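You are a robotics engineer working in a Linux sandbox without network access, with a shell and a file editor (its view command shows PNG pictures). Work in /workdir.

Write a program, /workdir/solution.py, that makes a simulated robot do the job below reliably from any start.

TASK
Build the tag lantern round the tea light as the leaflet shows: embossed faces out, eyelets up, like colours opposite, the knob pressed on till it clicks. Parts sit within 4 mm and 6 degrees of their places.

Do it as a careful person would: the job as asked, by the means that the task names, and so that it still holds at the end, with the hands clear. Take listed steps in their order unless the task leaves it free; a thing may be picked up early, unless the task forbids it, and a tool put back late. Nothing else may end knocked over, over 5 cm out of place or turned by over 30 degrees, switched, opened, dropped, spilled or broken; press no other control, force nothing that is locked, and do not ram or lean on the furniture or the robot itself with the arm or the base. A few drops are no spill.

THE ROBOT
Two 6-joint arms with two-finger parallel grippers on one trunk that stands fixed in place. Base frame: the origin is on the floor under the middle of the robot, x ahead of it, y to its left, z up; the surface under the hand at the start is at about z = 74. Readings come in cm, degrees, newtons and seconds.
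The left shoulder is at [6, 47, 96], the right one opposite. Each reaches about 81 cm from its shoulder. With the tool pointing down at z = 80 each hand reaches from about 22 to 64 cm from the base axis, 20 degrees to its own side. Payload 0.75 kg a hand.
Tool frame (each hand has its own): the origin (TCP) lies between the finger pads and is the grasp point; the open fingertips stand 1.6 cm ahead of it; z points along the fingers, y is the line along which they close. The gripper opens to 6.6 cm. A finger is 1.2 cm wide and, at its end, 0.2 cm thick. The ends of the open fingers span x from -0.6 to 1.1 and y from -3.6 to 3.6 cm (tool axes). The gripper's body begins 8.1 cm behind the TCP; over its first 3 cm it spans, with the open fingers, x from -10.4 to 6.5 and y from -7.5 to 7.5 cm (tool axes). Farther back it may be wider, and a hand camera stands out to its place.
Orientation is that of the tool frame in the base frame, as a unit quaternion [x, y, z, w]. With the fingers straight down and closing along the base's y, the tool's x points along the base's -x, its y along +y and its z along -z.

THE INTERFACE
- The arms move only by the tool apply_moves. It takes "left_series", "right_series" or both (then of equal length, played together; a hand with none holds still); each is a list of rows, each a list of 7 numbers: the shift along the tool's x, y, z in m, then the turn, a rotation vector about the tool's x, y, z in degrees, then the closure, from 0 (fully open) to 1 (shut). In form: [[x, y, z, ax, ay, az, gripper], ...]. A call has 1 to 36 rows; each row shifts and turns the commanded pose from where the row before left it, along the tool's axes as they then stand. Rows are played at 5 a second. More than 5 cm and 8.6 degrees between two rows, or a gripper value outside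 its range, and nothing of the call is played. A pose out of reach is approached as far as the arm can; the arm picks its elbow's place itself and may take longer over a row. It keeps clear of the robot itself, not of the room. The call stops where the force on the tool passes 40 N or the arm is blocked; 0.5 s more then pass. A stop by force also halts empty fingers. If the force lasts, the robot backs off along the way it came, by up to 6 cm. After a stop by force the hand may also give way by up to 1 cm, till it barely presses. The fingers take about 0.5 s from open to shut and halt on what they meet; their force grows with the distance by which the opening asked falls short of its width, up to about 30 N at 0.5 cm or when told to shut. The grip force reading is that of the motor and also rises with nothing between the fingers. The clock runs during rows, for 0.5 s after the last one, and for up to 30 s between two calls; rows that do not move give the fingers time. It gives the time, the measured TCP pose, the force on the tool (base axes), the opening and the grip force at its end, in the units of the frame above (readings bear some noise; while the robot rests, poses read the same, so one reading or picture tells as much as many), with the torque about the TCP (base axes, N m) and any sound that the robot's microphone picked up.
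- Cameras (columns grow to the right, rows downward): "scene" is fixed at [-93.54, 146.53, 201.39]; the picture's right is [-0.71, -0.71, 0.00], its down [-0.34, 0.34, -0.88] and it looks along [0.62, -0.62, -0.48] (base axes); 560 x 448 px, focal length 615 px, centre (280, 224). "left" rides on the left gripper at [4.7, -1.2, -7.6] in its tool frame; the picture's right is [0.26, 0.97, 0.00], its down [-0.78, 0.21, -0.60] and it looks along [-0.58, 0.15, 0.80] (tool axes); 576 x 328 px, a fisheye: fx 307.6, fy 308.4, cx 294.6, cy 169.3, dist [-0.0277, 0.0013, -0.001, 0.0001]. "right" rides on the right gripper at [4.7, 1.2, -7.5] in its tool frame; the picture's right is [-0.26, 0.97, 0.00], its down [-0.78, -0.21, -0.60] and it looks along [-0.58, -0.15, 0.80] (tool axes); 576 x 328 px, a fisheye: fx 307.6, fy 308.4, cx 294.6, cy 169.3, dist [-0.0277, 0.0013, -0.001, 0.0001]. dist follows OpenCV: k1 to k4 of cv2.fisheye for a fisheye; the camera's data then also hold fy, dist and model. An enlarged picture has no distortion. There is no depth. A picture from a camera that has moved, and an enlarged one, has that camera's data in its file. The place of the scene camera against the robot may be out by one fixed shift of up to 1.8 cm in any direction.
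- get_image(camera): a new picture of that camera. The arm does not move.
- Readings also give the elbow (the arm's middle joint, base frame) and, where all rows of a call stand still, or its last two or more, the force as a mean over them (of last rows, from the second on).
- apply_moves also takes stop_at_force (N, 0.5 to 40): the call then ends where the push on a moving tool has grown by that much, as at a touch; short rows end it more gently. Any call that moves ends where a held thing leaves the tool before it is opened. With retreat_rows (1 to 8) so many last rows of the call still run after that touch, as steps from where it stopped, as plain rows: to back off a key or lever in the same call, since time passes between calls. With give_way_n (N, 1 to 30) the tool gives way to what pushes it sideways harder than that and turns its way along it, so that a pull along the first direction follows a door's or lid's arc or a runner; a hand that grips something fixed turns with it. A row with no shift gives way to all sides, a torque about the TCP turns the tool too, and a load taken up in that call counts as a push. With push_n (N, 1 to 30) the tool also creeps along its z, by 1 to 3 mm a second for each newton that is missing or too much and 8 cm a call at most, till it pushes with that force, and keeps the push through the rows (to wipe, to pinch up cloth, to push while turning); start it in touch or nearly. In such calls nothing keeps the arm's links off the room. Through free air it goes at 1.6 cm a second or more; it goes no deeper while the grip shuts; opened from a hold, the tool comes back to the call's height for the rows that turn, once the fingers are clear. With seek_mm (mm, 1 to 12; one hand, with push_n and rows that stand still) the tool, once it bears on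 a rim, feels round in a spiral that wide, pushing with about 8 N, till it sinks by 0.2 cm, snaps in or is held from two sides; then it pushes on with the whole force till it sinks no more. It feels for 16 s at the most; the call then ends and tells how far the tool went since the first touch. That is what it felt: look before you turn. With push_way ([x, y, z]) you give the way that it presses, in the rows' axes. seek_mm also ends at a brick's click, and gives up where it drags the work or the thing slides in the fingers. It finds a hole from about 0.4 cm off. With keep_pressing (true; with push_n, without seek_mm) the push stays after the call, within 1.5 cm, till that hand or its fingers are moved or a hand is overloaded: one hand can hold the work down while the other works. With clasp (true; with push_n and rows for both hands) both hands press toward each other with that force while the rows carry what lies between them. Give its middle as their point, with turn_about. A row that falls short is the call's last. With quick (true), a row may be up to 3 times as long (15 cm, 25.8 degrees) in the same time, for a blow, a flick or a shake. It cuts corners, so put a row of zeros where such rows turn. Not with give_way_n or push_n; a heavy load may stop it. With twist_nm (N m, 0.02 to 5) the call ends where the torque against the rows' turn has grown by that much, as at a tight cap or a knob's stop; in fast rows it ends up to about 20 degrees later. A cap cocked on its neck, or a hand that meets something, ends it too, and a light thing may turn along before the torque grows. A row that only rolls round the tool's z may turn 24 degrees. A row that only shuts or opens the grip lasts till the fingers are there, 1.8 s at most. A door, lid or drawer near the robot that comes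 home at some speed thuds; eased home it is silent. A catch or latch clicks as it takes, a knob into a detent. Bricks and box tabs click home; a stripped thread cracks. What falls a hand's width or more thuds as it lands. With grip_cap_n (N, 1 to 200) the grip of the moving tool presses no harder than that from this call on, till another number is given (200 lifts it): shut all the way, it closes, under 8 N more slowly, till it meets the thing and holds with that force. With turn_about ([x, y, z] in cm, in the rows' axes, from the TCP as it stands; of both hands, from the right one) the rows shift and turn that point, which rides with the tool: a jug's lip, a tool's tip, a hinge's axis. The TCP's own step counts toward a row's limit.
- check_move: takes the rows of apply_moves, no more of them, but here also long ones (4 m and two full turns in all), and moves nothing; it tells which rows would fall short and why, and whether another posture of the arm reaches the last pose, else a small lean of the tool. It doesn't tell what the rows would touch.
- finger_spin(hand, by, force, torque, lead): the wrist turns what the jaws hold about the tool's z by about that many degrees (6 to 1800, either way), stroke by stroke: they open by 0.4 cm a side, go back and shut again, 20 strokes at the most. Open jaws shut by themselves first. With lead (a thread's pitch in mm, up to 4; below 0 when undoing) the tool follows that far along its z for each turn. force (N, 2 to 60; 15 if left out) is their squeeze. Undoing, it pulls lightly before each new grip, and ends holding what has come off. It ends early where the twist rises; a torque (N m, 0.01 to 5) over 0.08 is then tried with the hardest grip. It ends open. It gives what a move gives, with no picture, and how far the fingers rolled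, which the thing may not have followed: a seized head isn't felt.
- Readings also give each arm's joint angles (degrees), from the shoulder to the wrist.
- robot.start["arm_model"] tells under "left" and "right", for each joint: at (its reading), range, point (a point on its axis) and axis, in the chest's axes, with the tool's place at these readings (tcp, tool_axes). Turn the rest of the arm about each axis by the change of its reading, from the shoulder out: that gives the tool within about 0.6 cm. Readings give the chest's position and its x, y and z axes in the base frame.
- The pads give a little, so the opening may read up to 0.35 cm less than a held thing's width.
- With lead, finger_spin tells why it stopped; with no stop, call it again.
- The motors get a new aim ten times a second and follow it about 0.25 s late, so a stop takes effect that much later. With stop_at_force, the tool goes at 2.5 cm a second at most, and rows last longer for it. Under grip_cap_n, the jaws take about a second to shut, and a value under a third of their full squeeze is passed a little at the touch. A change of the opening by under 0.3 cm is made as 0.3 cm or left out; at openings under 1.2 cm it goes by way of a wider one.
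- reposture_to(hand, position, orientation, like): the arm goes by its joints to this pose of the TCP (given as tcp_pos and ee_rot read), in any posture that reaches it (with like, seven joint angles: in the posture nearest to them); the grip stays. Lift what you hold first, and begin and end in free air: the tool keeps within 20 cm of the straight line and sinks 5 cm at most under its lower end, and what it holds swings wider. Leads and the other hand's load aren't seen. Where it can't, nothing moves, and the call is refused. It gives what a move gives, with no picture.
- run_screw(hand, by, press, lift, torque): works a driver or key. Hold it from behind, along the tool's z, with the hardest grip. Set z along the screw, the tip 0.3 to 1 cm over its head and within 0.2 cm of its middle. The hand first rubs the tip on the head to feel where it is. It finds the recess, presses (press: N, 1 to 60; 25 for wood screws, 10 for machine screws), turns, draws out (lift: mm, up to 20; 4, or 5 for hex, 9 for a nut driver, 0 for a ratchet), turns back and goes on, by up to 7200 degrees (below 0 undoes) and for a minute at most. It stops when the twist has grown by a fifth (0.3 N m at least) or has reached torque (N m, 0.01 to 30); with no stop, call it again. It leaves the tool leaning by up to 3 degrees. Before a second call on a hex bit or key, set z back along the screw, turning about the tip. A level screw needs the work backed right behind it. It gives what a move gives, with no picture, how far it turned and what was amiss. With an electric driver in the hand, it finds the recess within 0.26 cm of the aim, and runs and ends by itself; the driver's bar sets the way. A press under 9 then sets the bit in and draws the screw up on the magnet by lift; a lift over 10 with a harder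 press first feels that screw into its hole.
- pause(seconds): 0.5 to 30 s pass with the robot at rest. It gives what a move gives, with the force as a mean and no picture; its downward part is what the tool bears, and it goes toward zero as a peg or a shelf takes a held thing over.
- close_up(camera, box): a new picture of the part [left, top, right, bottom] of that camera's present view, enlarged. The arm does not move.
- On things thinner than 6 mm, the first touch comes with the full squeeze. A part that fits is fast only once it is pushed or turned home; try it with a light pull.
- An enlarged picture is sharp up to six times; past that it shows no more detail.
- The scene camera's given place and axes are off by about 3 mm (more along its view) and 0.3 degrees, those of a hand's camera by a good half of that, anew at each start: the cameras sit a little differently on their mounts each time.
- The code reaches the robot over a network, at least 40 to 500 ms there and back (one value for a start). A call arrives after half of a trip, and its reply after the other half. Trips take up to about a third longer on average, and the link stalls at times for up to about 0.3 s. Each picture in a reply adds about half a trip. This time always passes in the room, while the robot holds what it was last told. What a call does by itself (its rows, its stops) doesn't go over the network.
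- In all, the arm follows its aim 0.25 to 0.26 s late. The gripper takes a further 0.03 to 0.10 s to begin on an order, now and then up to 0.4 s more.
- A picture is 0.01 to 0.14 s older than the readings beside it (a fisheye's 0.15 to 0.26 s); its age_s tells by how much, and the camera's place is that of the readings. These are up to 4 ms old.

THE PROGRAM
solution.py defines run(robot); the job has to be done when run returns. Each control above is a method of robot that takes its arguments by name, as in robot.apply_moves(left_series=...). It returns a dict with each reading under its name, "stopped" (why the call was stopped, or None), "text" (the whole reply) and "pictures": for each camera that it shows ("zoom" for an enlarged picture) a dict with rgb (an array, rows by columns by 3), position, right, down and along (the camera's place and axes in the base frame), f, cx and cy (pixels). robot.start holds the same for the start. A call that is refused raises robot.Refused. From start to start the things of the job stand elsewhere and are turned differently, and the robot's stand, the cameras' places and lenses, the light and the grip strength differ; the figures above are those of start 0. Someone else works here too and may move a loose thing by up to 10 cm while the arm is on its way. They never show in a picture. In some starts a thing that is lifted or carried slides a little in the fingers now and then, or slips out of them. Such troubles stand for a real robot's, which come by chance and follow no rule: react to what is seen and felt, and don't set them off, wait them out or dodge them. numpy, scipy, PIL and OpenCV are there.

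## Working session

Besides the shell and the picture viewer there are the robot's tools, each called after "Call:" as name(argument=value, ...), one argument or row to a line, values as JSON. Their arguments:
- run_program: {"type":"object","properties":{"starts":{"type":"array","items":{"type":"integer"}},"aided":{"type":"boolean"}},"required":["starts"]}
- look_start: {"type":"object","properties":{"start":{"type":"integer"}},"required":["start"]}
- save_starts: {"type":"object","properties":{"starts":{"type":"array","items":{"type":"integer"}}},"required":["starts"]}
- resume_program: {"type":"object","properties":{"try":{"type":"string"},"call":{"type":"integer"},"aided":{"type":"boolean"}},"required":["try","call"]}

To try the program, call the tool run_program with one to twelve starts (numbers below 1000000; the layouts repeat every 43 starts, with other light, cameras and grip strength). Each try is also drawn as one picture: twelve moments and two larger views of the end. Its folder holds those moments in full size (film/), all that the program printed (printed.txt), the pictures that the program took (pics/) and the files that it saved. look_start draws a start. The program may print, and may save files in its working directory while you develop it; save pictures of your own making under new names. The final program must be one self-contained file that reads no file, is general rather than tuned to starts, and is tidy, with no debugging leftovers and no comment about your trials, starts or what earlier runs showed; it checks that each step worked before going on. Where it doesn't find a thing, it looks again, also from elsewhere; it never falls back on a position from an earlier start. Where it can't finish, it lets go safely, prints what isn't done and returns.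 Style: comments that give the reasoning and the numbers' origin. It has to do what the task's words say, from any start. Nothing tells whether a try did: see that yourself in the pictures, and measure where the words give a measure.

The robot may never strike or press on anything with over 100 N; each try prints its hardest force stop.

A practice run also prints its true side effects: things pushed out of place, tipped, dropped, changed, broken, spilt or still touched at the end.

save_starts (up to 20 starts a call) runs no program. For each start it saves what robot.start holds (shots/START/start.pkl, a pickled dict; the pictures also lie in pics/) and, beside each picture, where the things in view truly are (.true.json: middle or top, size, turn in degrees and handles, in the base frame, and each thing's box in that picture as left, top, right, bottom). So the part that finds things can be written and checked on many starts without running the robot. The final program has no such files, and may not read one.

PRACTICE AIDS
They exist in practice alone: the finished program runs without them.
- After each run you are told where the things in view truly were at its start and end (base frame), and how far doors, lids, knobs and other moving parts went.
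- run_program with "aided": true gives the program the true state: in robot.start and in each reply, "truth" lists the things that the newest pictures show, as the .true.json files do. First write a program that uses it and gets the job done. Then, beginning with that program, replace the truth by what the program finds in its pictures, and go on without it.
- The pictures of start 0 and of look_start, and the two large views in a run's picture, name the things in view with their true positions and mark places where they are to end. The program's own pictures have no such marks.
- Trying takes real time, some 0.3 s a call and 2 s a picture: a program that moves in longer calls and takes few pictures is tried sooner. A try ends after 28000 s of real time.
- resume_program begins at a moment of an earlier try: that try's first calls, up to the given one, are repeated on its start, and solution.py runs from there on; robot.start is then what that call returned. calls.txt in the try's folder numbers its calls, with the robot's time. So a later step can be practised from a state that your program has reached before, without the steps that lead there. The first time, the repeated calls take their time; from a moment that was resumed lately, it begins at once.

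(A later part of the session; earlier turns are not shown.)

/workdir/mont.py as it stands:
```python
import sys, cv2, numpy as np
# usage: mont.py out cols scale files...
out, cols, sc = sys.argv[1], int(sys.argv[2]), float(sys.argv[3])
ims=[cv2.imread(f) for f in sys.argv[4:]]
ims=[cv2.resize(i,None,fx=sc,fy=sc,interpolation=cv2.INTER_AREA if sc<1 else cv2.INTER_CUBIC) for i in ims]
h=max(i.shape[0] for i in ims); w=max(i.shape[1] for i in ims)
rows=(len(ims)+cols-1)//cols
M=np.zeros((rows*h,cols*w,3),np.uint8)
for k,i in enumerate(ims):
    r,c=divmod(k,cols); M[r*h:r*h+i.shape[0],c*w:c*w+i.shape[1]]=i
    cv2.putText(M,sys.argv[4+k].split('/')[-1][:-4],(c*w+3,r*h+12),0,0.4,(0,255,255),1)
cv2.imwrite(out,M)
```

```bash
cd /workdir && head -40 runs/023_start10/log.txt | cut -c1-220; ls runs/023_start10 | head -60; sed -n '/tea light pick/,$p' runs/023_start1/log.txt | cut -c1-200 | tail -120
```

```text
   4    4s   examine foot [39.5 -4. ] share 0.94
   7    8s   examine foot [40.  -2.5] share 0.96
  10   11s   examine foot [24.  -1.5] share 0.27
  11   12s   examine foot [40.  -4.5] share 0.96
  15   17s   examine foot [38. -4.] share 0.96
  18   20s   examine foot [38. -4.] share 0.90
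  21   23s   examine foot [37.  -5.5] share 0.96
  21   23s offsets [ 1.35 -0.28  0.32 -1.9   0.6   0.19] [-1.05 -0.14  0.12  2.33  3.1  -2.21] misfit 0.8 foot at [37.83 -4.41 75.1 ] yaw 87 tilt 0.0 | err [-0.87 -0.11  0.  ] yaw -1 true tilt 0
  38   39s board [0.85, 0.84, 0.9, 0.86] post at [56.59 16.6  81.46] yaw -177 tilt 0.0 | err [-0.61 -0.3  -0.04] yaw -1 true tilt 0 post at [55.53 34.57 81.46] yaw -177 tilt 0.0 | err [-0.47 -0.23 -0.04] yaw -1 true tilt
  41   43s board [0.67, 0.66, 0.61, 0.64] tag at [ 47.98 -34.04  80.19] yaw 180 tilt 0.0 | err [-1.02 -0.04 -0.01] yaw -0 true tilt 90 tag at [ 54.03 -23.07  80.2 ] yaw 180 tilt 0.0 | err [-0.97 -0.07 -0.  ] yaw -0 true 
  44   47s   examine frame [41.5 37.5] share 0.91
  46   50s inspect True [  0.89 520.  ] frame at [41.86 37.6  75.54] yaw 24 tilt 11.3 | err [-0.54 -0.1  -0.06] yaw -1 true tilt 11
  50   55s   examine tea light [67.5 14. ] share 0.28
  50   55s inspect False [ 0.28 71.  ] tea light at [68.34 13.87 75.74] yaw -3 tilt 26.3 | err [22.84 -9.23 -0.86] yaw 28 true tilt 0
  54   60s   examine tea light [45. 23.] share 0.97
  56   62s inspect True [  0.89 106.  ] tea light at [44.95 22.85 76.52] yaw 1 tilt 0.4 | err [-0.55 -0.25 -0.08] yaw 32 true tilt 0
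  59   66s   examine roof [ 33.  -32.5] share 0.86
  61   68s inspect True [  0.82 520.  ] roof at [ 32.62 -32.2   77.5 ] yaw 20 tilt 1.8 | err [-1.18 -0.   -0.  ] yaw -1 true tilt 1
  61   68s place [35. -6.] 100 False
  61   68s plan right foot pick lean 0 toward 0 x [-0.05 -1.    0.  ] seat lean 0 toward 0 x [ 0.17 -0.98  0.  ] [35.  -6.  76.2] q [ 57.  45.  75.  -2.  56. -28.] [ 59.  39.  87.  -2.  51. -40.]
  68   73s   at grip [  0.89 440.  ] foot at [37.81 -4.43 75.08] yaw 87 tilt 0.2 | err [-0.89 -0.13 -0.02] yaw -1 true tilt 0
  73   75s   settled [0.64 0.09 0.04] mm
  74   76s took [  0.55 440.  ] open 2.94 F [4.4, 5.8, 1.8] foot at [37.88 -4.42 75.03] yaw 87 tilt 0.3 | err [-0.72 -0.12 -0.07] yaw -1 true tilt 0
  75   77s   touchy line miss [ 0.39 -0.13 -0.08  0.13 -0.2  -0.38] F [5.3, 8.0, 0.9] 
  79   80s foot [  0.93 260.  ] foot at [35.46 -6.14 75.1 ] yaw 100 tilt 0.0 | err [-0.74 -0.14 -0.  ] yaw -0 true tilt 0
  79   80s place [35.46 -6.14] 100 True
  80   82s plan left tea light pick lean 15 toward -79 x [-0.18  0.95 -0.25] seat lean 15 toward -40 x [-0.74  0.62 -0.26] [35.46 -6.14 75.7 ] q [ 25.  32. 102.  21.  37. -67.] [62. 54. 58. -5. 54. 26.]
  85   85s   touchy line miss [-0.14  0.24 -0.45  0.28  0.91  0.2 ] F [0.1, 0.1, -4.2] 
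  96   96s   examine tea light [67.5 14. ] share 0.30
  96   96s inspect False [ 0.3 70. ] tea light at [68.2  13.88 75.78] yaw 2 tilt 24.6 | err [28.7  -1.42 -0.82] yaw 23 true tilt 0
 100  100s   examine tea light [39. 15.] share 0.96
 102  102s inspect True [  0.81 135.  ] tea light at [38.91 15.18 76.55] yaw -0 tilt 0.6 | err [-0.59 -0.12 -0.05] yaw 21 true tilt 0
 103  103s plan left tea light pick lean 14 toward -81 x [-0.17  0.95 -0.25] seat lean 15 toward -80 x [-0.16  0.95 -0.26] [35.46 -6.14 75.7 ] q [ 38.  31. 104.  19.  34. -54.] [ 58.  54.  58.   9.  54. -25.]
 109  106s   at grip [  0.53 108.  ] tea light at [38.91 15.06 76.52] yaw 1 tilt 1.0 | err [-0.59 -0.24 -0.08] yaw 22 true tilt 0
 110  106s   settled [-0.41 -0.27 -0.7 ] mm
 111  107s took [  0.08 106.  ] open 3.65 F [1.6, 0.1, 1.3] tea light at [38.81 15.11 76.36] yaw 0 tilt 1.1 | err [-0.69 -0.19 -0.24] yaw 21 true tilt 0
 112  108s   touchy line miss [-0.18  0.12 -0.3   0.38  0.43 -0.16] F [-0.3, 0.6, -4.0] 
 120  118s   measure rel [0.37 0.47 1.29] [-8.8 -0.9  0.6] sup [0.96, 0.57] pads [-0.05  0.12 -0.39] [-0.8  0.6  0.2] tops []
 129  123s   settled [ 0.18  1.48 -0.9 ] mm
 133  126s   measure rel [-0.01  0.03  0.52] [-9.6 -0.2 -0.1] sup [0.97, 0.57] pads [-0.05  0.11 -0.41] [-0.9  0.5  0.2] tops []
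calls.txt
film
film.png
log.txt
moves.txt
pics
printed.txt
solution.py
v0004_001_ex_foot.jpg
v0007_002_ex_foot.jpg
v0010_003_ex_foot.jpg
v0011_004_ex_foot.jpg
v0015_005_ex_foot.jpg
v0018_006_ex_foot.jpg
v0021_007_ex_foot.jpg
v0028_008_over.jpg
v0035_009_over.jpg
v0038_010_board.jpg
v0041_011_board.jpg
v0044_012_ex_frame.jpg
v0046_013_in_frame.jpg
v0050_014_ex_tealight.jpg
v0050_015_in_tealight.jpg
v0054_016_ex_tealight.jpg
v0056_017_in_tealight.jpg
v0059_018_ex_roof.jpg
v0061_019_in_roof.jpg
v0068_020_take.jpg
v0092_021_over.jpg
v0096_022_ex_tealight.jpg
v0096_023_in_tealight.jpg
v0100_024_ex_tealight.jpg
v0102_025_in_tealight.jpg
v0109_026_take.jpg
v0120_027_m_tealight.jpg
v0133_028_m_tealight.jpg
v0142_029_m_tealight.jpg
v0155_030_m_tealight.jpg
v0167_031_m_tealight.jpg
v0175_032_m_tealight.jpg
v0181_033_m_tealight.jpg
v0194_034_m_tealight.jpg
v0206_035_m_tealight.jpg
v0219_036_m_tealight.jpg
 217  231s   settled [ 0.28  0.57 -0.48] mm
 221  235s   measure rel [-0.18 -0.25  0.47] [-8.3  7.4 -0.2] sup [0.95, 0.87] pads [ 0.04 -0.16  0.3 ] [-0.7  1.6  0.1] tops []
 229  241s   settled [ 1.9  -0.52  1.02] mm
 230  245s   touchy line miss [ 0.02 -0.01  0.33 -0.13 -0.26 -0.38] F [-5.2, 10.6, 3.1] 
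 236  250s confirm True [0.02 0.01 0.03] [0.  0.4 0.5] [  0.93 680.  ] post at [35.01 -9.62 81.33] yaw 100 tilt 0.4 | err [ 0.81 -0.32  0.03] yaw 2 true tilt 0
 236  250s == checkpoint 04
 237  252s plan left post pick lean 30 toward -6 x [-0.86  0.09 -0.5 ] seat lean 30 toward -81 x [-0.14  0.85 -0.5 ] [40.24 -2.46 74.6 ] q [ 21.  44.  80. -15.  30.  27.] [ 50.  46.  76.  27.  36. -49
 243  257s   at grip [  0.72 417.  ] post at [62.82 28.1  81.51] yaw 175 tilt 0.1 | err [ 0.52 -0.2   0.01] yaw 1 true tilt 0
 244  257s   settled [-0.66  0.96 -0.06] mm
 245  258s took [  0.21 417.  ] open 1.51 F [-8.0, 3.1, 2.5] post at [62.8  28.2  81.47] yaw 175 tilt 0.4 | err [ 0.5  -0.1  -0.03] yaw -1 true tilt 1
 246  260s   touchy line miss [-0.12 -0.01 -0.04 -0.23  0.21  0.19] F [0.8, -1.0, -4.6] 
 254  273s   measure rel [-0.48 -0.76  1.74] [-8.7  7.8  1.8] sup [0.94, 0.92] pads [-0.05 -0.16 -0.08] [-0.1  0.1  0.1] tops []
 256  274s   settled [ 0.31 -0.08 -0.3 ] mm
 260  278s   measure rel [-0.25 -0.27  0.4 ] [-8.1  7.8 -0. ] sup [0.93, 0.87] pads [-0.06 -0.16 -0.04] [-0.1  0.2  0. ] tops []
 265  282s   settled [ 0.39 -0.11 -0.04] mm
 266  286s   touchy line miss [ 0.05 -0.03  0.28  0.06 -0.45 -0.03] F [-5.7, 7.8, 4.0] 
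 272  291s confirm True [-0.   -0.04 -0.03] [0.1 0.1 0.8] [  0.88 872.  ] post at [40.29 -2.44 81.27] yaw 100 tilt 0.1 | err [ 0.69 -0.34 -0.03] yaw 2 true tilt 0
 272  291s == checkpoint 05
 273  293s plan left post pick lean 20 toward -5 x [-0.94  0.09 -0.34] seat lean 20 toward -81 x [-0.15  0.93 -0.34] [34.02 -3.47 74.6 ] q [13. 44. 73. -4. 45. 11.] [ 58.  43.  75.  11.  45. -29.]
 281  305s   at grip [  0.9 455. ] post at [63.36 34.04 81.51] yaw 174 tilt 0.2 | err [ 0.66 -0.36  0.01] yaw -0 true tilt 0
 283  305s   settled [0.15 0.1  0.6 ] mm
 284  306s took [  0.73 455.  ] open 1.51 F [8.8, -1.9, -0.3] post at [63.39 34.07 81.6 ] yaw 174 tilt 0.1 | err [ 0.69 -0.13  0.1 ] yaw -0 true tilt 1
 285  307s   touchy line miss [-0.12 -0.04 -0.18 -0.09  0.57  0.11] F [-1.5, 0.3, -4.8] 
 294  324s   measure rel [-0.43 -0.55  1.29] [-8.9  7.6  0.7] sup [0.73, 0.75] pads [ 0.15 -0.17 -0.02] [-0.5  0.1  0.2] tops []
 303  330s   settled [ 0.91  1.74 -0.38] mm
 307  333s   measure rel [-0.11 -0.37  0.52] [-8.   7.6  0.4] sup [0.89, 0.85] pads [ 0.13 -0.16 -0.  ] [-0.5  0.3 -0.1] tops []
 310  336s   settled [0.47 0.49 0.21] mm
 311  340s   touchy line miss [-0.04 -0.    0.37 -0.24 -0.2  -0.2 ] F [-5.4, 7.9, 3.6] 
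 317  345s confirm True [0.05 0.05 0.01] [ 0.1  0.1 -0.3] [  0.94 774.  ] post at [33.96 -3.42 81.31] yaw 99 tilt 0.1 | err [ 0.76 -0.62  0.01] yaw 1 true tilt 0
 317  345s == checkpoint 06
 318  347s plan right tag pick lean 0 toward -146 x [-0. -1.  0.] seat lean 0 toward -39 x [ 0.16 -0.99  0.  ] [34.52 -6.58 76.2 ] q [ 12.  48.  54.   3.  79. -78.] [ 54.  34.  78.   3.  69. -45.]
 325  353s   at grip [  0.36 272.  ] tag at [ 60.27 -33.79  80.17] yaw 180 tilt 0.4 | err [ 0.27  0.21 -0.03] yaw -0 true tilt 90
 326  353s   settled [0.18 0.11 0.08] mm
 327  354s took [  0.01 270.  ] open 0.07 F [-2.9, -1.1, 2.2] tag at [ 60.24 -33.71  80.1 ] yaw -180 tilt 0.3 | err [ 0.24  0.29 -0.1 ] yaw 0 true tilt 90
 328  355s   touchy line miss [-0.09 -0.03 -0.87 -0.21  1.13 -0.01] F [-4.5, -1.2, -1.5] 
 338  371s   measure rel [-0.89  1.21  2.27] [0.6 0.5 0.3] sup [0.93, 0.97, 0.77] pads [ 0.08 -0.11 -0.18] [ 0.1 -0.3  0.2] tops [[0.04, -0.07], [0.0, -0.0]]
 347  377s   settled [ 0.44 -0.49 -1.57] mm
 351  380s   measure rel [-0.01 -0.    0.13] [-0.2 -0.1 -0. ] sup [0.94, 0.89, 0.75] pads [ 0.07 -0.11 -0.18] [ 0.1 -0.3  0.2] tops [[0.07, -0.09], [0.03, -0.02]]
 359  386s   settled [-0.22 -0.92  0.52] mm
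 360  387s   touchy line miss [ 0.08  0.04  0.21  0.27 -0.37  0.03] F [0.1, 0.8, 2.2] 
 361  391s   touchy line miss [0.14 0.14 0.24 0.32 0.09 0.01] F [-0.1, -0.4, 3.5] 
 367  396s confirm True [-0.11 -0.16 -0.02] [-0.4  0.4  0.6] [  0.76 168.  ] tag at [34.58 -6.44 81.58] yaw -170 tilt 0.6 | err [ 0.88 -0.64 -0.02] yaw 2 true tilt 90
 367  396s == checkpoint 07
 369  400s plan right tag pick lean 0 toward -154 x [-0.01  1.   -0.  ] seat lean 0 toward -39 x [ 0.16 -0.99  0.  ] [40.74 -5.57 76.2 ] q [ 26.  44.  62.   3.  75. 115.] [ 49.  43.  60.   3.  77. -50
 376  405s   at grip [  0.95 168.  ] tag at [ 53.87 -23.41  80.17] yaw 180 tilt 0.3 | err [-0.03 -0.41 -0.03] yaw -0 true tilt 90
 378  405s   settled [-0.32  0.02 -0.8 ] mm
 379  406s took [  0.43 166.  ] open 0.09 F [0.8, -0.2, 0.2] tag at [ 53.91 -23.37  80.14] yaw 180 tilt 0.4 | err [ 0.11 -0.37 -0.16] yaw -0 true tilt 91
 380  407s   touchy line miss [-0.02 -0.   -0.29  0.12  0.31 -0.15] F [1.4, 0.2, -3.4] 
 390  425s   measure rel [ 0.56 -0.75  2.68] [ 0.3 -0.6  1.2] sup [0.92, 0.94, 0.92] pads [ 0.06 -0.09 -0.37] [ 0.2 -0.5  0.2] tops [[-0.01, -0.03], [-0.0, -0.02]]
 399  432s   settled [ 0.92  1.51 -0.64] mm
 403  436s   measure rel [0.15 0.09 0.17] [ 0.3 -0.3  0.1] sup [0.88, 0.91, 0.9] pads [ 0.05 -0.09 -0.37] [ 0.2 -0.4  0.2] tops [[0.0, -0.05], [0.01, 0.01]]
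 404  437s   settled [ 0.06 -0.35  0.22] mm
 405  438s   touchy line miss [ 0.    0.1   0.21  0.39 -0.38  0.01] F [8.3, 10.8, 1.3] 
 406  441s   touchy line miss [ 0.19  0.12  1.03  0.68 -0.56 -0.13] F [-1.2, -1.3, 6.9] 
 412  446s confirm False [0.25 0.03 0.91] [-0.  -0.2 -1. ] [  0.64 134.  ] tag at [40.96 -5.5  82.51] yaw 8 tilt 0.2 | err [ 0.86 -0.8  -0.29] yaw 0 true tilt 90
 414  451s plan right tag pick lean 0 toward -2 x [ 0.14 -0.99  0.  ] seat lean 0 toward -39 x [ 0.16 -0.99  0.  ] [40.74 -5.57 76.2 ] q [ 49.  43.  59.   3.  78. -49.] [ 49.  43.  60.   3.  77. -50.]
 420  454s   at grip [ 0.81 71.  ] tag at [40.63 -5.21 82.55] yaw 8 tilt 1.9 | err [ 0.53 -0.51 -0.25] yaw -0 true tilt 90
 421  454s   settled [ 0.62 -0.52  0.99] mm
 422  455s took [ 0.1 71. ] open 0.07 F [-3.1, -5.1, 0.5] tag at [40.7  -5.24 82.65] yaw 8 tilt 1.7 | err [ 0.5  -0.64 -0.15] yaw 1 true tilt 91
 423  457s   touchy line miss [-0.    0.01 -0.54 -0.54  0.43  0.14] F [0.6, 0.9, -6.4] 
 433  477s   measure rel [-0.1  -0.31  2.47] [ 0.4 -0.6 -0.4] sup [0.08, 0.37, 0.93] pads [-0.28 -0.06 -0.08] [ 0.3 -1.8  0.3] tops [[0.08, -0.1], [0.02, 0.0]]
 442  482s   settled [1.34 0.32 1.  ] mm
 446  487s   measure rel [-0.13 -1.04  0.44] [-1.  -0.4 -1.2] sup [0.58, 0.72, 0.56] pads [-0.28 -0.06 -0.11] [ 0.4 -1.9  0.3] tops [[0.1, -0.03], [0.04, 0.02]]
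 451  490s   settled [-0.06 -0.38  0.12] mm
 452  492s   touchy line miss [ 0.02 -0.02  0.87  0.52 -0.35 -0.1 ] F [3.3, 3.4, 3.7] 
 453  492s   touchy line miss [-0.11 -0.07 -0.2  -0.18  0.15  0.12] F [-6.9, -8.1, -2.0] 
 457  496s   measure rel [-0.23 -0.58  0.78] [ 2.2 -0.3 -1.8] sup [0.94, 0.72, 0.96] pads [-0.33 -0.08  0.04] [ 0.3 -1.7  0.1] tops [[0.05, 0.02], [0.06, 0.03]]
 466  503s   settled [-1.69 -1.23  0.67] mm
 470  507s   measure rel [-0.2  -0.15  0.03] [-0.3  0.1  0.2] sup [0.92, 0.73, 0.94] pads [-0.36 -0.1   0.03] [ 0.2 -1.6  0.1] tops [[0.06, -0.01], [0.07, 0.03]]
 478  514s   settled [-0.33 -0.76 -2.97] mm
 479  515s   touchy line miss [-0.14 -0.09 -0.05 -0.05  0.2  -0.11] F [-1.4, -0.9, -2.7] 
 480  518s   touchy line miss [-0.13 -0.34  0.18  0.21 -0.2  -0.23] F [0.2, 1.0, 3.1] 
 486  523s confirm True [-0.06 -0.22 -0.09] [-0.5  0.1 -0.4] [ 0.92 72.  ] tag at [40.73 -5.74 81.51] yaw 9 tilt 0.5 | err [ 0.03 -2.44 -0.09] yaw -3 true tilt 90
 486  523s == checkpoint 08
 488  526s plan right tag pick lean 10 toward 90 x [-0.   -0.98 -0.17] seat lean 10 toward 9 x [-0.97 -0.16 -0.17] [37.13 -2.96 76.2 ] q [ 19.  54.  44.  12.  80. -72.] [56. 38. 71. -6. 65. 50.]
 494  531s   at grip [  0.41 228.  ] tag at [ 60.03 -23.02  80.17] yaw 179 tilt 0.4 | err [ 0.23  0.08 -0.03] yaw -1 true tilt 90
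 496  532s   settled [0.24 0.35 0.04] mm
 497  532s took [  0. 225.] open 0.07 F [14.0, 4.3, -0.9] tag at [ 59.95 -23.    80.1 ] yaw 179 tilt 0.7 | err [ 0.15  0.1  -0.1 ] yaw 0 true tilt 90
 498  533s   touchy line miss [ 0.06  0.1   0.09  0.24 -0.1   0.12] F [-0.1, 0.8, -3.5] 
 506  546s   measure rel [-0.58  0.58  2.25] [-0.4  0.3 -3. ] sup [0.46, 0.52, 0.47] pads [ 0.06 -0.08 -0.13] [ 0.6 -1.3  1. ] tops [[0.04, 0.06], [0.1, -0.02]]
 515  554s   settled [0.25 0.88 0.89] mm
 519  558s   measure rel [ 0.21 -0.06  0.48] [ 0.2 -0.3 -0.4] sup [0.76, 0.81, 0.47] pads [ 0.08 -0.05 -0.25] [ 0.4 -1.1  0.4] tops [[0.11, 0.09], [0.11, -0.01]]
 523  562s   settled [0.17 0.07 0.46] mm
 524  563s   touchy line miss [ 0.09 -0.01  0.07 -0.07  0.04 -0.07] F [-1.4, -1.9, 0.9] 
 525  567s   touchy line miss [ 0.56  0.24  1.57  1.23 -1.21 -0.11] F [0.4, 1.0, 14.0] 
 531  574s confirm False [ 0.49 -0.41  2.04] [ 4.  -0.8  0.5] [  0.32 304.  ] tag at [37.84 -2.42 83.63] yaw 100 tilt 4.0 | err [ 0.24 -0.32  0.73] yaw -3 true tilt 93
 532  576s plan right tag pick lean 4 toward 179 x [-0.98 -0.17  0.07] seat lean 0 toward -39 x [-0.99 -0.16 -0.  ] [37.13 -2.96 76.2 ] q [52. 47. 50.  6. 86. 42.] [54. 43. 61.  3. 77. 45.]
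 539  580s   touchy line miss [-0.18 -0.14 -0.14 -0.29  0.17 -0.4 ] F [0.0, 0.8, -3.8] 
 539  580s Traceback (most recent call last):
  File "/workdir/src/p70_build.py", line 132, in fit
    self.take(arm, part, grip, width, opening)
    ~~~~~~~~~^^^^^^^^^^^^^^^^^^^^^^^^^^^^^^^^^
  File "/workdir/dev/dev.py", line 31, in w
    r=f(self,*a,**k); g(self,r,*a,**k); return r
  File "/workdir/src/p60_job.py", line 129, in take
    raise Lost(f"the {part.name} isn't where it was")
load.Lost: the tag isn't where it was

During handling of the above exception, another exception occurred:

Traceback (most recent call last):
  File "solution.py", line 5, in run
    c=Builder(robot); c.build()
                      ~~~~~~~^^
  File "/workdir/src/p70_build.py", line 39, in build
    self.set_tags()
    ~~~~~~~~~~~~~^^
  File "/workdir/src/p70_build.py", line 119, in set_tags
    self.fit(self.right, tag, self.foot, [upright(PITCH * heading(side), side) for side in allowed], self.posts)
    ~~~~~~~~^^^^^^^^^^^^^^^^^^^^^^^^^^^^^^^^^^^^^^^^^^^^^^^^^^^^^^^^^^^^^^^^^^^^^^^^^^^^^^^^^^^^^^^^^^^^^^^^^^^^
  File "/workdir/dev/dev.py", line 31, in w
    r=f(self,*a,**k); g(self,r,*a,**k); return r
  File "/workdir/src/p70_build.py", line 136, in fit
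    self.find(arm, part)
    ~~~~~~~~~^^^^^^^^^^^
  File "/workdir/src/p55_survey.py", line 207, in find
    look = LOOKS[part.shape]
           ~~~~~^^^^^^^^^^^^
KeyError: <load.Shape object at 0x7f904de95b50>
```

```bash
cd /workdir && ls runs/023_start1/v* | tail -32; sed -n '/^404/,/^412/p' runs/023_start1/moves.txt | cut -c1-250
```

```text
runs/023_start1/v0184_031_m_post.jpg
runs/023_start1/v0195_032_c_post.jpg
runs/023_start1/v0202_033_take.jpg
runs/023_start1/v0212_034_m_post.jpg
runs/023_start1/v0221_035_m_post.jpg
runs/023_start1/v0236_036_c_post.jpg
runs/023_start1/v0243_037_take.jpg
runs/023_start1/v0254_038_m_post.jpg
runs/023_start1/v0260_039_m_post.jpg
runs/023_start1/v0272_040_c_post.jpg
runs/023_start1/v0281_041_take.jpg
runs/023_start1/v0294_042_m_post.jpg
runs/023_start1/v0307_043_m_post.jpg
runs/023_start1/v0317_044_c_post.jpg
runs/023_start1/v0325_045_take.jpg
runs/023_start1/v0338_046_m_tag.jpg
runs/023_start1/v0351_047_m_tag.jpg
runs/023_start1/v0367_048_c_tag.jpg
runs/023_start1/v0376_049_take.jpg
runs/023_start1/v0390_050_m_tag.jpg
runs/023_start1/v0403_051_m_tag.jpg
runs/023_start1/v0412_052_c_tag.jpg
runs/023_start1/v0420_053_take.jpg
runs/023_start1/v0433_054_m_tag.jpg
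runs/023_start1/v0446_055_m_tag.jpg
runs/023_start1/v0457_056_m_tag.jpg
runs/023_start1/v0470_057_m_tag.jpg
runs/023_start1/v0486_058_c_tag.jpg
runs/023_start1/v0494_059_take.jpg
runs/023_start1/v0506_060_m_tag.jpg
runs/023_start1/v0519_061_m_tag.jpg
runs/023_start1/v0531_062_c_tag.jpg
404 apply_moves right 2 {} t 798.2 [39.93, -4.99, 97.27] q [50.1, 42.0, 0.0, 42.4, 2.6, 96.7, -48.1] F [-5.3, -6.2, -1.6] op 0.07  []
405 apply_moves right 6 {} t 800.3 [39.96, -4.85, 96.31] q [50.1, 41.7, 0.0, 44.9, 2.8, 94.0, -48.1] F [8.3, 10.8, 1.3] op 0.07  []
406 apply_moves right 18 {} t 804.8 [40.16, -4.8, 87.22] q [50.0, 43.9, 0.0, 58.2, 2.7, 78.3, -48.0] F [-1.2, -1.3, 6.9] op 0.09  []
407 apply_moves right 2 {} t 806.2 [40.16, -4.78, 86.74] q [50.0, 44.3, 0.0, 58.4, 2.8, 77.8, -48.0] F [0.3, 1.1, 1.8] op 1.4  []
408 apply_moves right 6 {} t 808.3 [40.08, -4.9, 91.8] q [50.0, 41.6, 0.0, 53.6, 2.6, 85.0, -48.0] F [1.1, 0.6, -3.6] op 1.4  []
413 apply_moves left 36 {} t 819.3 [34.22, 35.08, 115.24] q [27.5, -9.0, 0.0, 82.5, -7.3, 104.8, -7.6] F [4.1, -2.7, 3.7] op 2.81  []
414 apply_moves left 22 {} t 824.6 [31.45, 39.82, 105.4] q [15.3, -17.6, 0.0, 109.5, 0.5, 88.5, -4.5] F [4.7, -1.5, 2.7] op 2.81  []
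415 apply_moves right 2 {} t 826.1 [40.13, -4.9, 92.32] q [50.0, 41.2, 0.0, 53.3, 2.7, 85.4, -48.0] F [-2.7, -1.3, -2.2] op 1.99  []
416 apply_moves right 3 {} t 827.5 [40.88, -5.78, 93.03] q [49.0, 41.2, 0.0, 51.9, 2.2, 87.5, -48.9] F [-4.6, -4.5, -2.3] op 1.99  []
418 apply_moves right 3 {} t 829.6 [40.61, -5.36, 90.39] q [49.1, 43.2, 0.0, 53.4, 3.2, 85.0, -48.5] F [-1.3, -1.4, 1.3] op 1.99  []
420 apply_moves right 3 {} t 831.6 [40.47, -5.07, 87.91] q [49.6, 45.1, 0.0, 54.7, 2.7, 82.3, -48.1] F [1.1, 0.5, 2.0] op 1.99  []
421 apply_moves right 2 {} t 832.9 [40.36, -5.2, 87.62] q [49.6, 45.4, 0.0, 54.7, 2.8, 82.7, -48.1] F [-5.0, -6.0, 0.8] op 1.99  []
422 apply_moves right 2 {} t 834.4 [40.36, -5.19, 87.62] q [49.5, 45.4, 0.0, 54.7, 2.9, 82.7, -48.1] F [-3.1, -5.1, 0.5] op 0.07  []
423 apply_moves right 5 {} t 836.4 [40.36, -5.18, 89.48] q [49.5, 45.3, 0.0, 51.4, 2.9, 86.8, -48.1] F [0.6, 0.9, -6.4] op 0.07  []
424 apply_moves right 2 {} t 837.7 [40.32, -5.18, 90.71] q [49.5, 45.2, 0.0, 49.2, 2.9, 89.3, -48.1] F [0.1, -0.3, -6.3] op 0.07  []
425 apply_moves right 36 {} t 845.9 [40.46, -5.76, 100.81] q [49.3, 42.4, 0.0, 34.9, 2.1, 103.2, -49.3] F [-7.9, -9.4, -6.0] op 0.07  []
426 apply_moves right 2 {} t 847.3 [40.64, -5.73, 100.57] q [49.0, 44.0, 0.0, 32.4, 2.7, 104.8, -50.2] F [-8.9, -10.2, -6.2] op 0.07  []
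427 apply_moves right 2 {} t 848.6 [40.64, -5.9, 99.54] q [49.0, 41.8, 0.0, 38.4, 2.4, 100.5, -50.2] F [8.0, 10.6, 1.6] op 0.07  []
428 apply_moves left 36 {} t 857.3 [30.25, 9.26, 110.06] q [70.5, 6.0, 0.0, 81.5, -31.6, 78.6, 86.8] F [-2.0, 6.2, -2.6] op 2.81  ['heard: thud']
429 apply_moves left 19 {} t 862.0 [24.91, -1.92, 99.28] q [81.9, 18.6, 0.0, 88.6, -45.6, 56.0, 122.3] F [-0.2, -1.0, 3.2] op 2.81  []
434 apply_moves right 3 {} t 866.2 [40.61, -5.55, 98.13] q [49.2, 42.6, 0.0, 39.7, 2.5, 98.9, -50.6] F [-3.1, -3.2, -0.2] op 0.07  []
435 apply_moves right 2 {} t 867.6 [40.64, -5.52, 97.73] q [49.2, 42.6, 0.0, 40.5, 2.5, 98.2, -50.4] F [1.6, 1.9, 1.7] op 0.07  []
436 apply_moves right 2 {} t 868.8 [40.59, -5.54, 97.73] q [49.2, 42.6, 0.0, 40.5, 2.6, 98.4, -50.4] F [2.2, 3.3, -0.4] op 0.07  []
437 apply_moves right 2 {} t 870.2 [40.6, -5.53, 97.92] q [49.2, 42.6, 0.0, 40.1, 2.6, 98.6, -50.4] F [-3.9, -5.0, -3.2] op 0.07  []
438 apply_moves right 2 {} t 871.4 [40.71, -5.53, 97.92] q [49.2, 42.6, 0.0, 40.1, 2.3, 98.3, -50.4] F [5.5, 7.0, 3.1] op 0.07  []
439 apply_moves right 2 {} t 872.7 [40.6, -5.47, 97.88] q [49.2, 42.6, 0.0, 40.2, 2.7, 98.4, -50.4] F [-3.3, -4.0, 0.0] op 0.07  []
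440 apply_moves right 2 {} t 874.0 [40.64, -5.56, 97.74] q [49.2, 42.6, 0.0, 40.5, 2.4, 98.2, -50.4] F [-0.6, 0.2, -2.2] op 0.07  []
441 apply_moves right 2 {} t 875.3 [40.57, -5.56, 97.83] q [49.2, 42.6, 0.0, 40.3, 2.6, 98.5, -50.4] F [-5.9, -7.1, -2.9] op 0.07  []
442 apply_moves right 2 {} t 876.6 [40.76, -5.51, 97.92] q [49.2, 42.6, 0.0, 40.1, 2.4, 98.2, -50.4] F [-0.5, -0.4, 0.8] op 0.07  []
447 apply_moves right 2 {} t 880.8 [40.8, -4.73, 98.0] q [49.4, 45.0, 0.0, 35.5, 3.1, 100.3, -51.3] F [-7.8, -9.4, -3.8] op 0.07  []
448 apply_moves right 2 {} t 882.1 [40.77, -4.68, 97.94] q [49.4, 45.1, 0.0, 35.5, 3.3, 100.3, -51.2] F [3.2, 4.2, -0.4] op 0.07  []
449 apply_moves right 2 {} t 883.4 [40.83, -4.65, 97.84] q [49.4, 44.9, 0.0, 35.9, 3.2, 99.7, -51.2] F [9.7, 11.1, 2.9] op 0.07  []
450 apply_moves right 2 {} t 884.6 [40.83, -4.66, 97.86] q [49.4, 44.9, 0.0, 36.0, 3.2, 99.7, -51.2] F [10.2, 9.4, 2.0] op 0.07  []
451 apply_moves right 2 {} t 885.9 [40.82, -4.67, 97.79] q [49.4, 44.8, 0.0, 36.3, 3.2, 99.5, -51.2] F [8.4, 8.7, 1.5] op 0.07  []
452 apply_moves right 6 {} t 887.9 [40.83, -4.63, 97.5] q [49.4, 43.9, 0.0, 38.5, 3.2, 97.6, -51.2] F [3.3, 3.4, 3.7] op 0.07  []
453 apply_moves right 3 {} t 889.5 [40.72, -4.72, 97.87] q [49.4, 43.9, 0.0, 37.8, 3.3, 98.6, -51.2] F [-6.9, -8.1, -2.0] op 0.07  []
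458 apply_moves right 2 {} t 893.6 [40.98, -3.84, 97.53] q [50.4, 51.1, 0.0, 24.8, 1.8, 105.9, -52.3] F [-7.3, -9.0, -2.9] op 0.07  []
459 apply_moves right 2 {} t 894.8 [40.9, -3.87, 97.15] q [50.5, 51.0, 0.0, 25.9, 1.6, 105.5, -52.3] F [3.4, 5.3, -0.4] op 0.07  []
460 apply_moves right 2 {} t 896.1 [40.76, -3.84, 97.2] q [50.6, 50.9, 0.0, 25.9, 1.6, 105.6, -52.3] F [2.5, 2.1, -1.5] op 0.07  []
461 apply_moves right 2 {} t 897.4 [40.72, -3.73, 97.29] q [50.6, 50.4, 0.0, 26.6, 1.8, 104.9, -52.3] F [9.6, 10.4, 1.8] op 0.07  []
462 apply_moves right 2 {} t 898.6 [40.69, -3.76, 97.31] q [50.6, 50.2, 0.0, 27.1, 1.8, 104.8, -52.3] F [8.6, 11.8, 2.2] op 0.07  []
463 apply_moves right 2 {} t 899.9 [40.82, -3.78, 97.37] q [50.6, 50.7, 0.0, 25.9, 1.6, 105.3, -52.3] F [-6.4, -9.0, -3.8] op 0.07  []
464 apply_moves right 2 {} t 901.2 [40.71, -3.78, 97.26] q [50.6, 50.1, 0.0, 27.4, 1.7, 104.5, -52.3] F [8.7, 11.0, 2.8] op 0.07  []
465 apply_moves right 2 {} t 902.6 [40.7, -3.8, 97.28] q [50.6, 49.9, 0.0, 27.7, 1.7, 104.3, -52.3] F [3.4, 4.5, 2.4] op 0.07  []
466 apply_moves right 2 {} t 903.8 [40.68, -3.85, 97.41] q [50.6, 49.9, 0.0, 27.4, 1.7, 104.7, -52.3] F [-6.1, -6.4, -2.6] op 0.07  []
471 apply_moves right 2 {} t 907.9 [40.68, -3.77, 97.56] q [50.6, 50.3, 0.0, 26.3, 1.9, 105.3, -52.3] F [-6.2, -8.3, -3.3] op 0.07  []
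472 apply_moves right 2 {} t 909.2 [40.74, -3.76, 97.79] q [50.6, 50.8, 0.0, 24.9, 1.9, 106.0, -52.3] F [-7.1, -8.5, -2.5] op 0.07  []
473 apply_moves right 2 {} t 910.5 [40.8, -3.68, 97.45] q [50.6, 50.8, 0.0, 25.6, 1.8, 105.4, -52.3] F [2.0, 2.3, 1.4] op 0.07  []
474 apply_moves right 2 {} t 911.8 [40.77, -3.71, 98.01] q [50.6, 50.9, 0.0, 24.3, 1.9, 106.3, -52.3] F [-4.9, -5.6, -3.2] op 0.07  []
475 apply_moves right 2 {} t 913.3 [40.8, -3.71, 97.44] q [50.5, 51.2, 0.0, 24.9, 2.0, 105.9, -52.3] F [-7.1, -8.2, -1.9] op 0.07  []
476 apply_moves right 2 {} t 914.6 [40.88, -3.66, 97.99] q [50.5, 51.2, 0.0, 23.7, 1.9, 106.4, -52.5] F [7.5, 8.2, 2.0] op 0.07  []
477 apply_moves right 2 {} t 915.9 [40.86, -3.71, 97.72] q [50.5, 51.2, 0.0, 24.3, 1.9, 106.1, -52.4] F [8.6, 9.6, 1.7] op 0.07  []
478 apply_moves right 2 {} t 917.2 [40.83, -3.76, 97.33] q [50.5, 51.0, 0.0, 25.4, 1.9, 105.6, -52.4] F [6.8, 7.9, 2.3] op 0.07  []
479 apply_moves right 5 {} t 919.1 [40.69, -3.8, 96.43] q [50.5, 48.7, 0.0, 31.5, 2.0, 101.6, -52.1] F [-1.4, -0.9, -2.7] op 0.07  []
480 apply_moves right 18 {} t 923.6 [40.72, -3.94, 86.76] q [50.5, 47.9, 0.0, 51.7, 1.9, 81.9, -51.8] F [0.2, 1.0, 3.1] op 0.07  []
481 apply_moves right 2 {} t 925.0 [40.6, -4.1, 86.31] q [50.5, 48.3, 0.0, 51.7, 1.8, 82.3, -51.8] F [-5.3, -5.4, 0.2] op 1.38  []
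482 apply_moves right 7 {} t 927.3 [40.4, -4.2, 91.56] q [50.5, 46.0, 0.0, 46.0, 2.0, 90.3, -51.8] F [-0.4, -0.3, -4.0] op 1.38  []
487 apply_moves left 36 {} t 938.2 [32.66, 37.85, 111.01] q [20.7, -14.3, 0.0, 95.8, -2.5, 98.0, 3.8] F [4.1, -1.9, 3.9] op 2.81  []
488 apply_moves left 13 {} t 941.7 [31.72, 39.78, 105.4] q [15.3, -16.9, 0.0, 108.9, 0.5, 88.7, -4.8] F [3.5, -2.4, 2.2] op 2.81  []
489 apply_moves right 2 {} t 943.2 [40.46, -3.98, 91.89] q [50.6, 45.7, 0.0, 45.9, 1.9, 89.9, -51.9] F [8.3, 9.2, 0.2] op 1.98  []
490 apply_moves right 18 {} t 947.7 [59.66, -24.4, 91.28] q [18.4, 50.7, 0.0, 38.7, 12.9, 87.5, -71.6] F [-7.6, -2.9, -0.8] op 1.98  []
492 apply_moves right 3 {} t 949.7 [60.02, -23.16, 87.7] q [19.7, 54.5, 0.0, 38.1, 12.5, 84.4, -70.6] F [-12.0, -3.8, -0.5] op 1.98  []
494 apply_moves right 3 {} t 951.8 [59.98, -23.19, 85.04] q [19.7, 56.0, 0.0, 40.3, 12.4, 81.5, -70.7] F [1.0, 0.5, 1.9] op 1.98  []
495 apply_moves right 2 {} t 953.0 [60.16, -23.11, 85.26] q [19.7, 56.4, 0.0, 39.1, 12.4, 82.1, -70.8] F [-3.0, -1.1, 0.7] op 1.98  []
496 apply_moves right 2 {} t 954.3 [60.03, -23.14, 85.23] q [19.7, 56.4, 0.0, 39.2, 12.4, 82.4, -70.8] F [10.4, 3.7, -2.0] op 1.98  []
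497 apply_moves right 2 {} t 955.8 [59.95, -23.17, 85.15] q [19.7, 56.2, 0.0, 39.7, 12.4, 82.1, -70.8] F [14.0, 4.3, -0.9] op 0.07  []
498 apply_moves right 5 {} t 957.6 [60.0, -23.08, 87.64] q [19.7, 55.7, 0.0, 36.1, 12.5, 86.1, -70.2] F [-0.1, 0.8, -3.5] op 0.07  []
499 apply_moves right 2 {} t 958.9 [60.15, -23.04, 89.52] q [19.7, 55.8, 0.0, 32.1, 12.6, 89.4, -69.6] F [-7.3, -2.2, -1.6] op 0.07  []
500 apply_moves right 34 {} t 966.7 [36.83, -3.29, 100.33] q [56.6, 33.4, 0.0, 52.2, -4.9, 88.5, 46.3] F [7.1, 10.0, 3.4] op 0.07  []
501 apply_moves right 2 {} t 968.0 [37.11, -3.31, 99.06] q [56.3, 33.7, 0.0, 53.9, -4.8, 86.5, 47.0] F [0.4, 0.2, 2.2] op 0.07  []
502 apply_moves left 18 {} t 972.9 [36.27, 9.99, 97.36] q [34.8, 14.8, 0.0, 98.6, 49.9, 59.2, -47.3] F [-5.0, 3.3, 0.2] op 2.81  []
507 apply_moves right 3 {} t 977.1 [37.67, -2.8, 96.71] q [56.0, 35.9, 0.0, 54.6, -4.4, 83.9, 44.0] F [-3.6, -4.0, -0.7] op 0.07  []
508 apply_moves right 2 {} t 978.4 [37.7, -2.64, 96.91] q [56.0, 35.8, 0.0, 54.5, -4.2, 83.6, 44.0] F [0.2, 1.3, -2.9] op 0.07  []
509 apply_moves right 2 {} t 979.8 [37.81, -2.72, 97.19] q [55.8, 35.5, 0.0, 54.5, -3.9, 83.6, 43.8] F [2.7, 4.1, -0.9] op 0.07  []
510 apply_moves right 2 {} t 981.0 [37.89, -2.76, 97.12] q [55.7, 35.6, 0.0, 54.5, -4.2, 83.6, 43.8] F [-1.3, -2.3, 0.9] op 0.07  []
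511 apply_moves right 2 {} t 982.3 [37.82, -2.73, 96.94] q [55.8, 35.8, 0.0, 54.5, -4.0, 83.7, 43.8] F [-1.8, -3.5, 0.7] op 0.07  []
512 apply_moves right 2 {} t 983.6 [37.75, -2.87, 96.94] q [55.8, 35.8, 0.0, 54.5, -4.0, 84.1, 43.8] F [0.2, 0.0, -1.9] op 0.07  []
513 apply_moves right 2 {} t 984.9 [37.81, -2.71, 96.97] q [55.8, 35.7, 0.0, 54.4, -4.0, 83.6, 43.9] F [0.6, 0.0, -0.9] op 0.07  []
514 apply_moves right 2 {} t 986.2 [37.69, -2.79, 96.97] q [55.9, 35.7, 0.0, 54.4, -4.1, 84.1, 43.9] F [0.2, -1.3, -0.4] op 0.07  []
515 apply_moves right 2 {} t 987.4 [37.7, -2.65, 97.05] q [55.9, 35.7, 0.0, 54.3, -3.9, 83.8, 43.9] F [3.7, 5.3, -0.2] op 0.07  []
520 apply_moves right 2 {} t 991.5 [37.82, -2.73, 96.86] q [56.0, 35.5, 0.0, 55.1, -4.6, 83.0, 43.9] F [6.2, 9.7, 1.3] op 0.07  []
521 apply_moves right 2 {} t 992.8 [37.65, -2.76, 96.75] q [56.0, 35.2, 0.0, 55.8, -4.3, 82.6, 43.6] F [6.9, 10.5, 0.5] op 0.07  []
522 apply_moves right 2 {} t 994.1 [37.68, -2.76, 96.85] q [56.0, 35.2, 0.0, 55.7, -4.3, 82.7, 43.6] F [-2.9, -4.4, -3.3] op 0.07  []
523 apply_moves right 2 {} t 995.5 [37.64, -2.81, 96.86] q [56.0, 35.2, 0.0, 55.7, -4.3, 82.9, 43.6] F [-0.3, -0.9, -2.1] op 0.07  []
524 apply_moves right 6 {} t 997.5 [37.75, -2.84, 95.74] q [55.8, 35.4, 0.0, 57.4, -4.3, 81.1, 43.8] F [-1.4, -1.9, 0.9] op 0.07  []
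525 apply_moves right 18 {} t 1002.0 [38.45, -2.65, 87.33] q [55.5, 38.8, 0.0, 67.9, -5.2, 65.5, 45.6] F [0.4, 1.0, 14.0] op 0.09  []
526 apply_moves right 2 {} t 1003.5 [38.22, -3.09, 85.88] q [55.5, 39.8, 0.0, 68.8, -5.2, 65.1, 45.9] F [-1.5, -0.6, 1.3] op 1.4  []
527 apply_moves right 7 {} t 1005.8 [37.4, -3.33, 90.51] q [56.1, 35.8, 0.0, 66.9, -5.1, 71.4, 45.9] F [1.1, 1.4, -2.7] op 1.4  []
532 apply_moves left 18 {} t 1013.1 [31.31, 40.04, 104.81] q [15.0, -17.2, 0.0, 110.3, 0.5, 88.5, -4.7] F [4.5, -1.6, 2.6] op 2.81  []
533 apply_moves right 2 {} t 1014.6 [37.4, -3.08, 90.84] q [56.2, 35.6, 0.0, 66.6, -5.0, 71.1, 45.8] F [5.4, 7.9, -1.5] op 1.99  []
534 apply_moves right 13 {} t 1018.2 [38.61, -2.52, 94.59] q [51.6, 47.9, 0.0, 36.8, 6.0, 98.2, 42.3] F [-5.8, -7.3, -1.1] op 1.99  []
536 apply_moves right 3 {} t 1020.2 [37.82, -3.71, 90.99] q [50.8, 38.3, 0.0, 61.4, 7.9, 78.0, 30.7] F [6.2, 8.8, -1.5] op 1.99  []
538 apply_moves right 2 {} t 1022.3 [37.81, -3.76, 90.88] q [50.8, 38.1, 0.0, 62.1, 7.8, 77.4, 30.7] F [6.1, 9.1, 0.6] op 3.49  []
539 apply_moves right 6 {} t 1024.5 [37.73, -4.29, 94.72] q [50.5, 36.0, 0.0, 58.4, 7.6, 83.5, 31.3] F [0.0, 0.8, -3.8] op 3.49  []
```

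```bash
cd /workdir && python mont.py /tmp/a.png 1 0.8 runs/023_start1/v0403_051_m_tag.jpg runs/023_start1/v0412_052_c_tag.jpg runs/023_start1/v0433_054_m_tag.jpg && python -c "
import cv2; print(cv2.imread('/tmp/a.png').shape)"
```

```text
(1383, 1843, 3)
```

View /tmp/a.png

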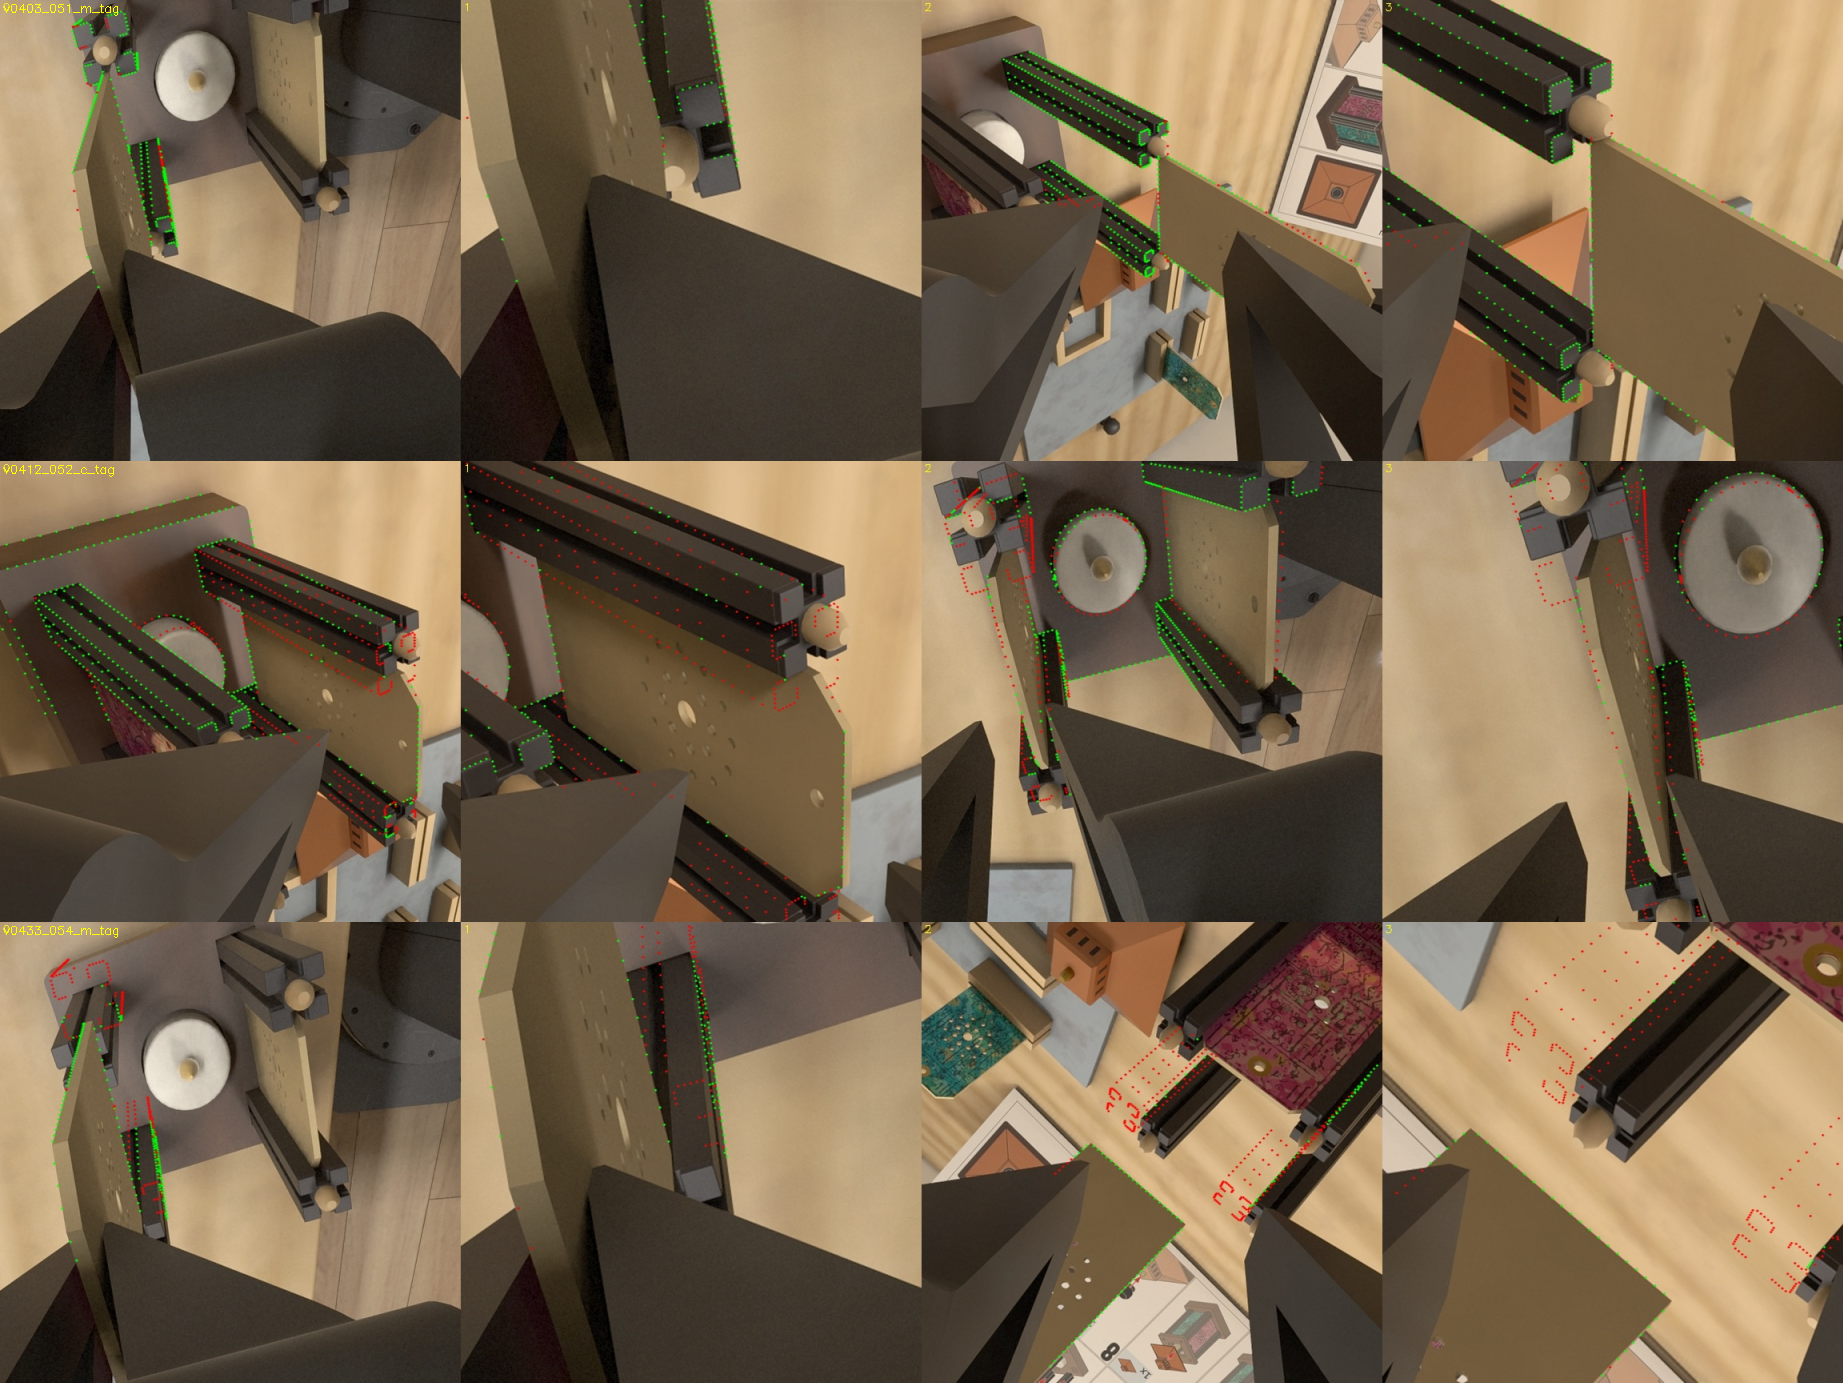

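```bash
cd /workdir && ls runs/023_start1/pics | grep -E '^(40|41)[0-9]_' | grep png; sed -n '398,414p' runs/023_start1/calls.txt | cut -c1-150
```

```text
411_zoom.png
412_zoom.png
413_zoom.png
414_zoom.png
398 792.9 s apply_moves
399 794.1 s apply_moves
400 794.5 s close_up
401 795.0 s close_up
402 795.7 s close_up
403 796.3 s close_up
404 798.2 s apply_moves
405 800.3 s apply_moves
406 804.8 s apply_moves
407 806.2 s apply_moves
408 808.3 s apply_moves
409 808.6 s close_up
410 809.2 s close_up
411 810.0 s close_up
412 810.5 s close_up
413 819.3 s apply_moves
414 824.6 s apply_moves
```

```bash
cd /workdir && ls runs/023_start1/pics | grep png | tail -60 | tr '\n' ' '; ls runs/023_start1/pics | wc -l
```

```text
394_zoom.png 395_zoom.png 396_zoom.png 397_zoom.png 411_zoom.png 412_zoom.png 413_zoom.png 414_zoom.png 420_zoom.png 422_zoom.png 435_zoom.png 436_zoom.png 437_zoom.png 438_zoom.png 449_zoom.png 450_zoom.png 451_zoom.png 452_zoom.png 458_zoom.png 459_zoom.png 460_zoom.png 461_zoom.png 466_zoom.png 468_zoom.png 480_zoom.png 481_zoom.png 482_zoom.png 483_zoom.png 494_zoom.png 495_zoom.png 496_zoom.png 497_zoom.png 505_zoom.png 506_zoom.png 507_zoom.png 508_zoom.png 518_zoom.png 519_zoom.png 520_zoom.png 521_zoom.png 535_zoom.png 536_zoom.png 537_zoom.png 538_zoom.png 543_zoom.png 545_zoom.png 556_zoom.png 557_zoom.png 558_zoom.png 559_zoom.png 569_zoom.png 570_zoom.png 571_zoom.png 572_zoom.png 581_zoom.png 582_zoom.png 583_zoom.png 584_zoom.png 588_zoom.png 590_zoom.png 370
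```

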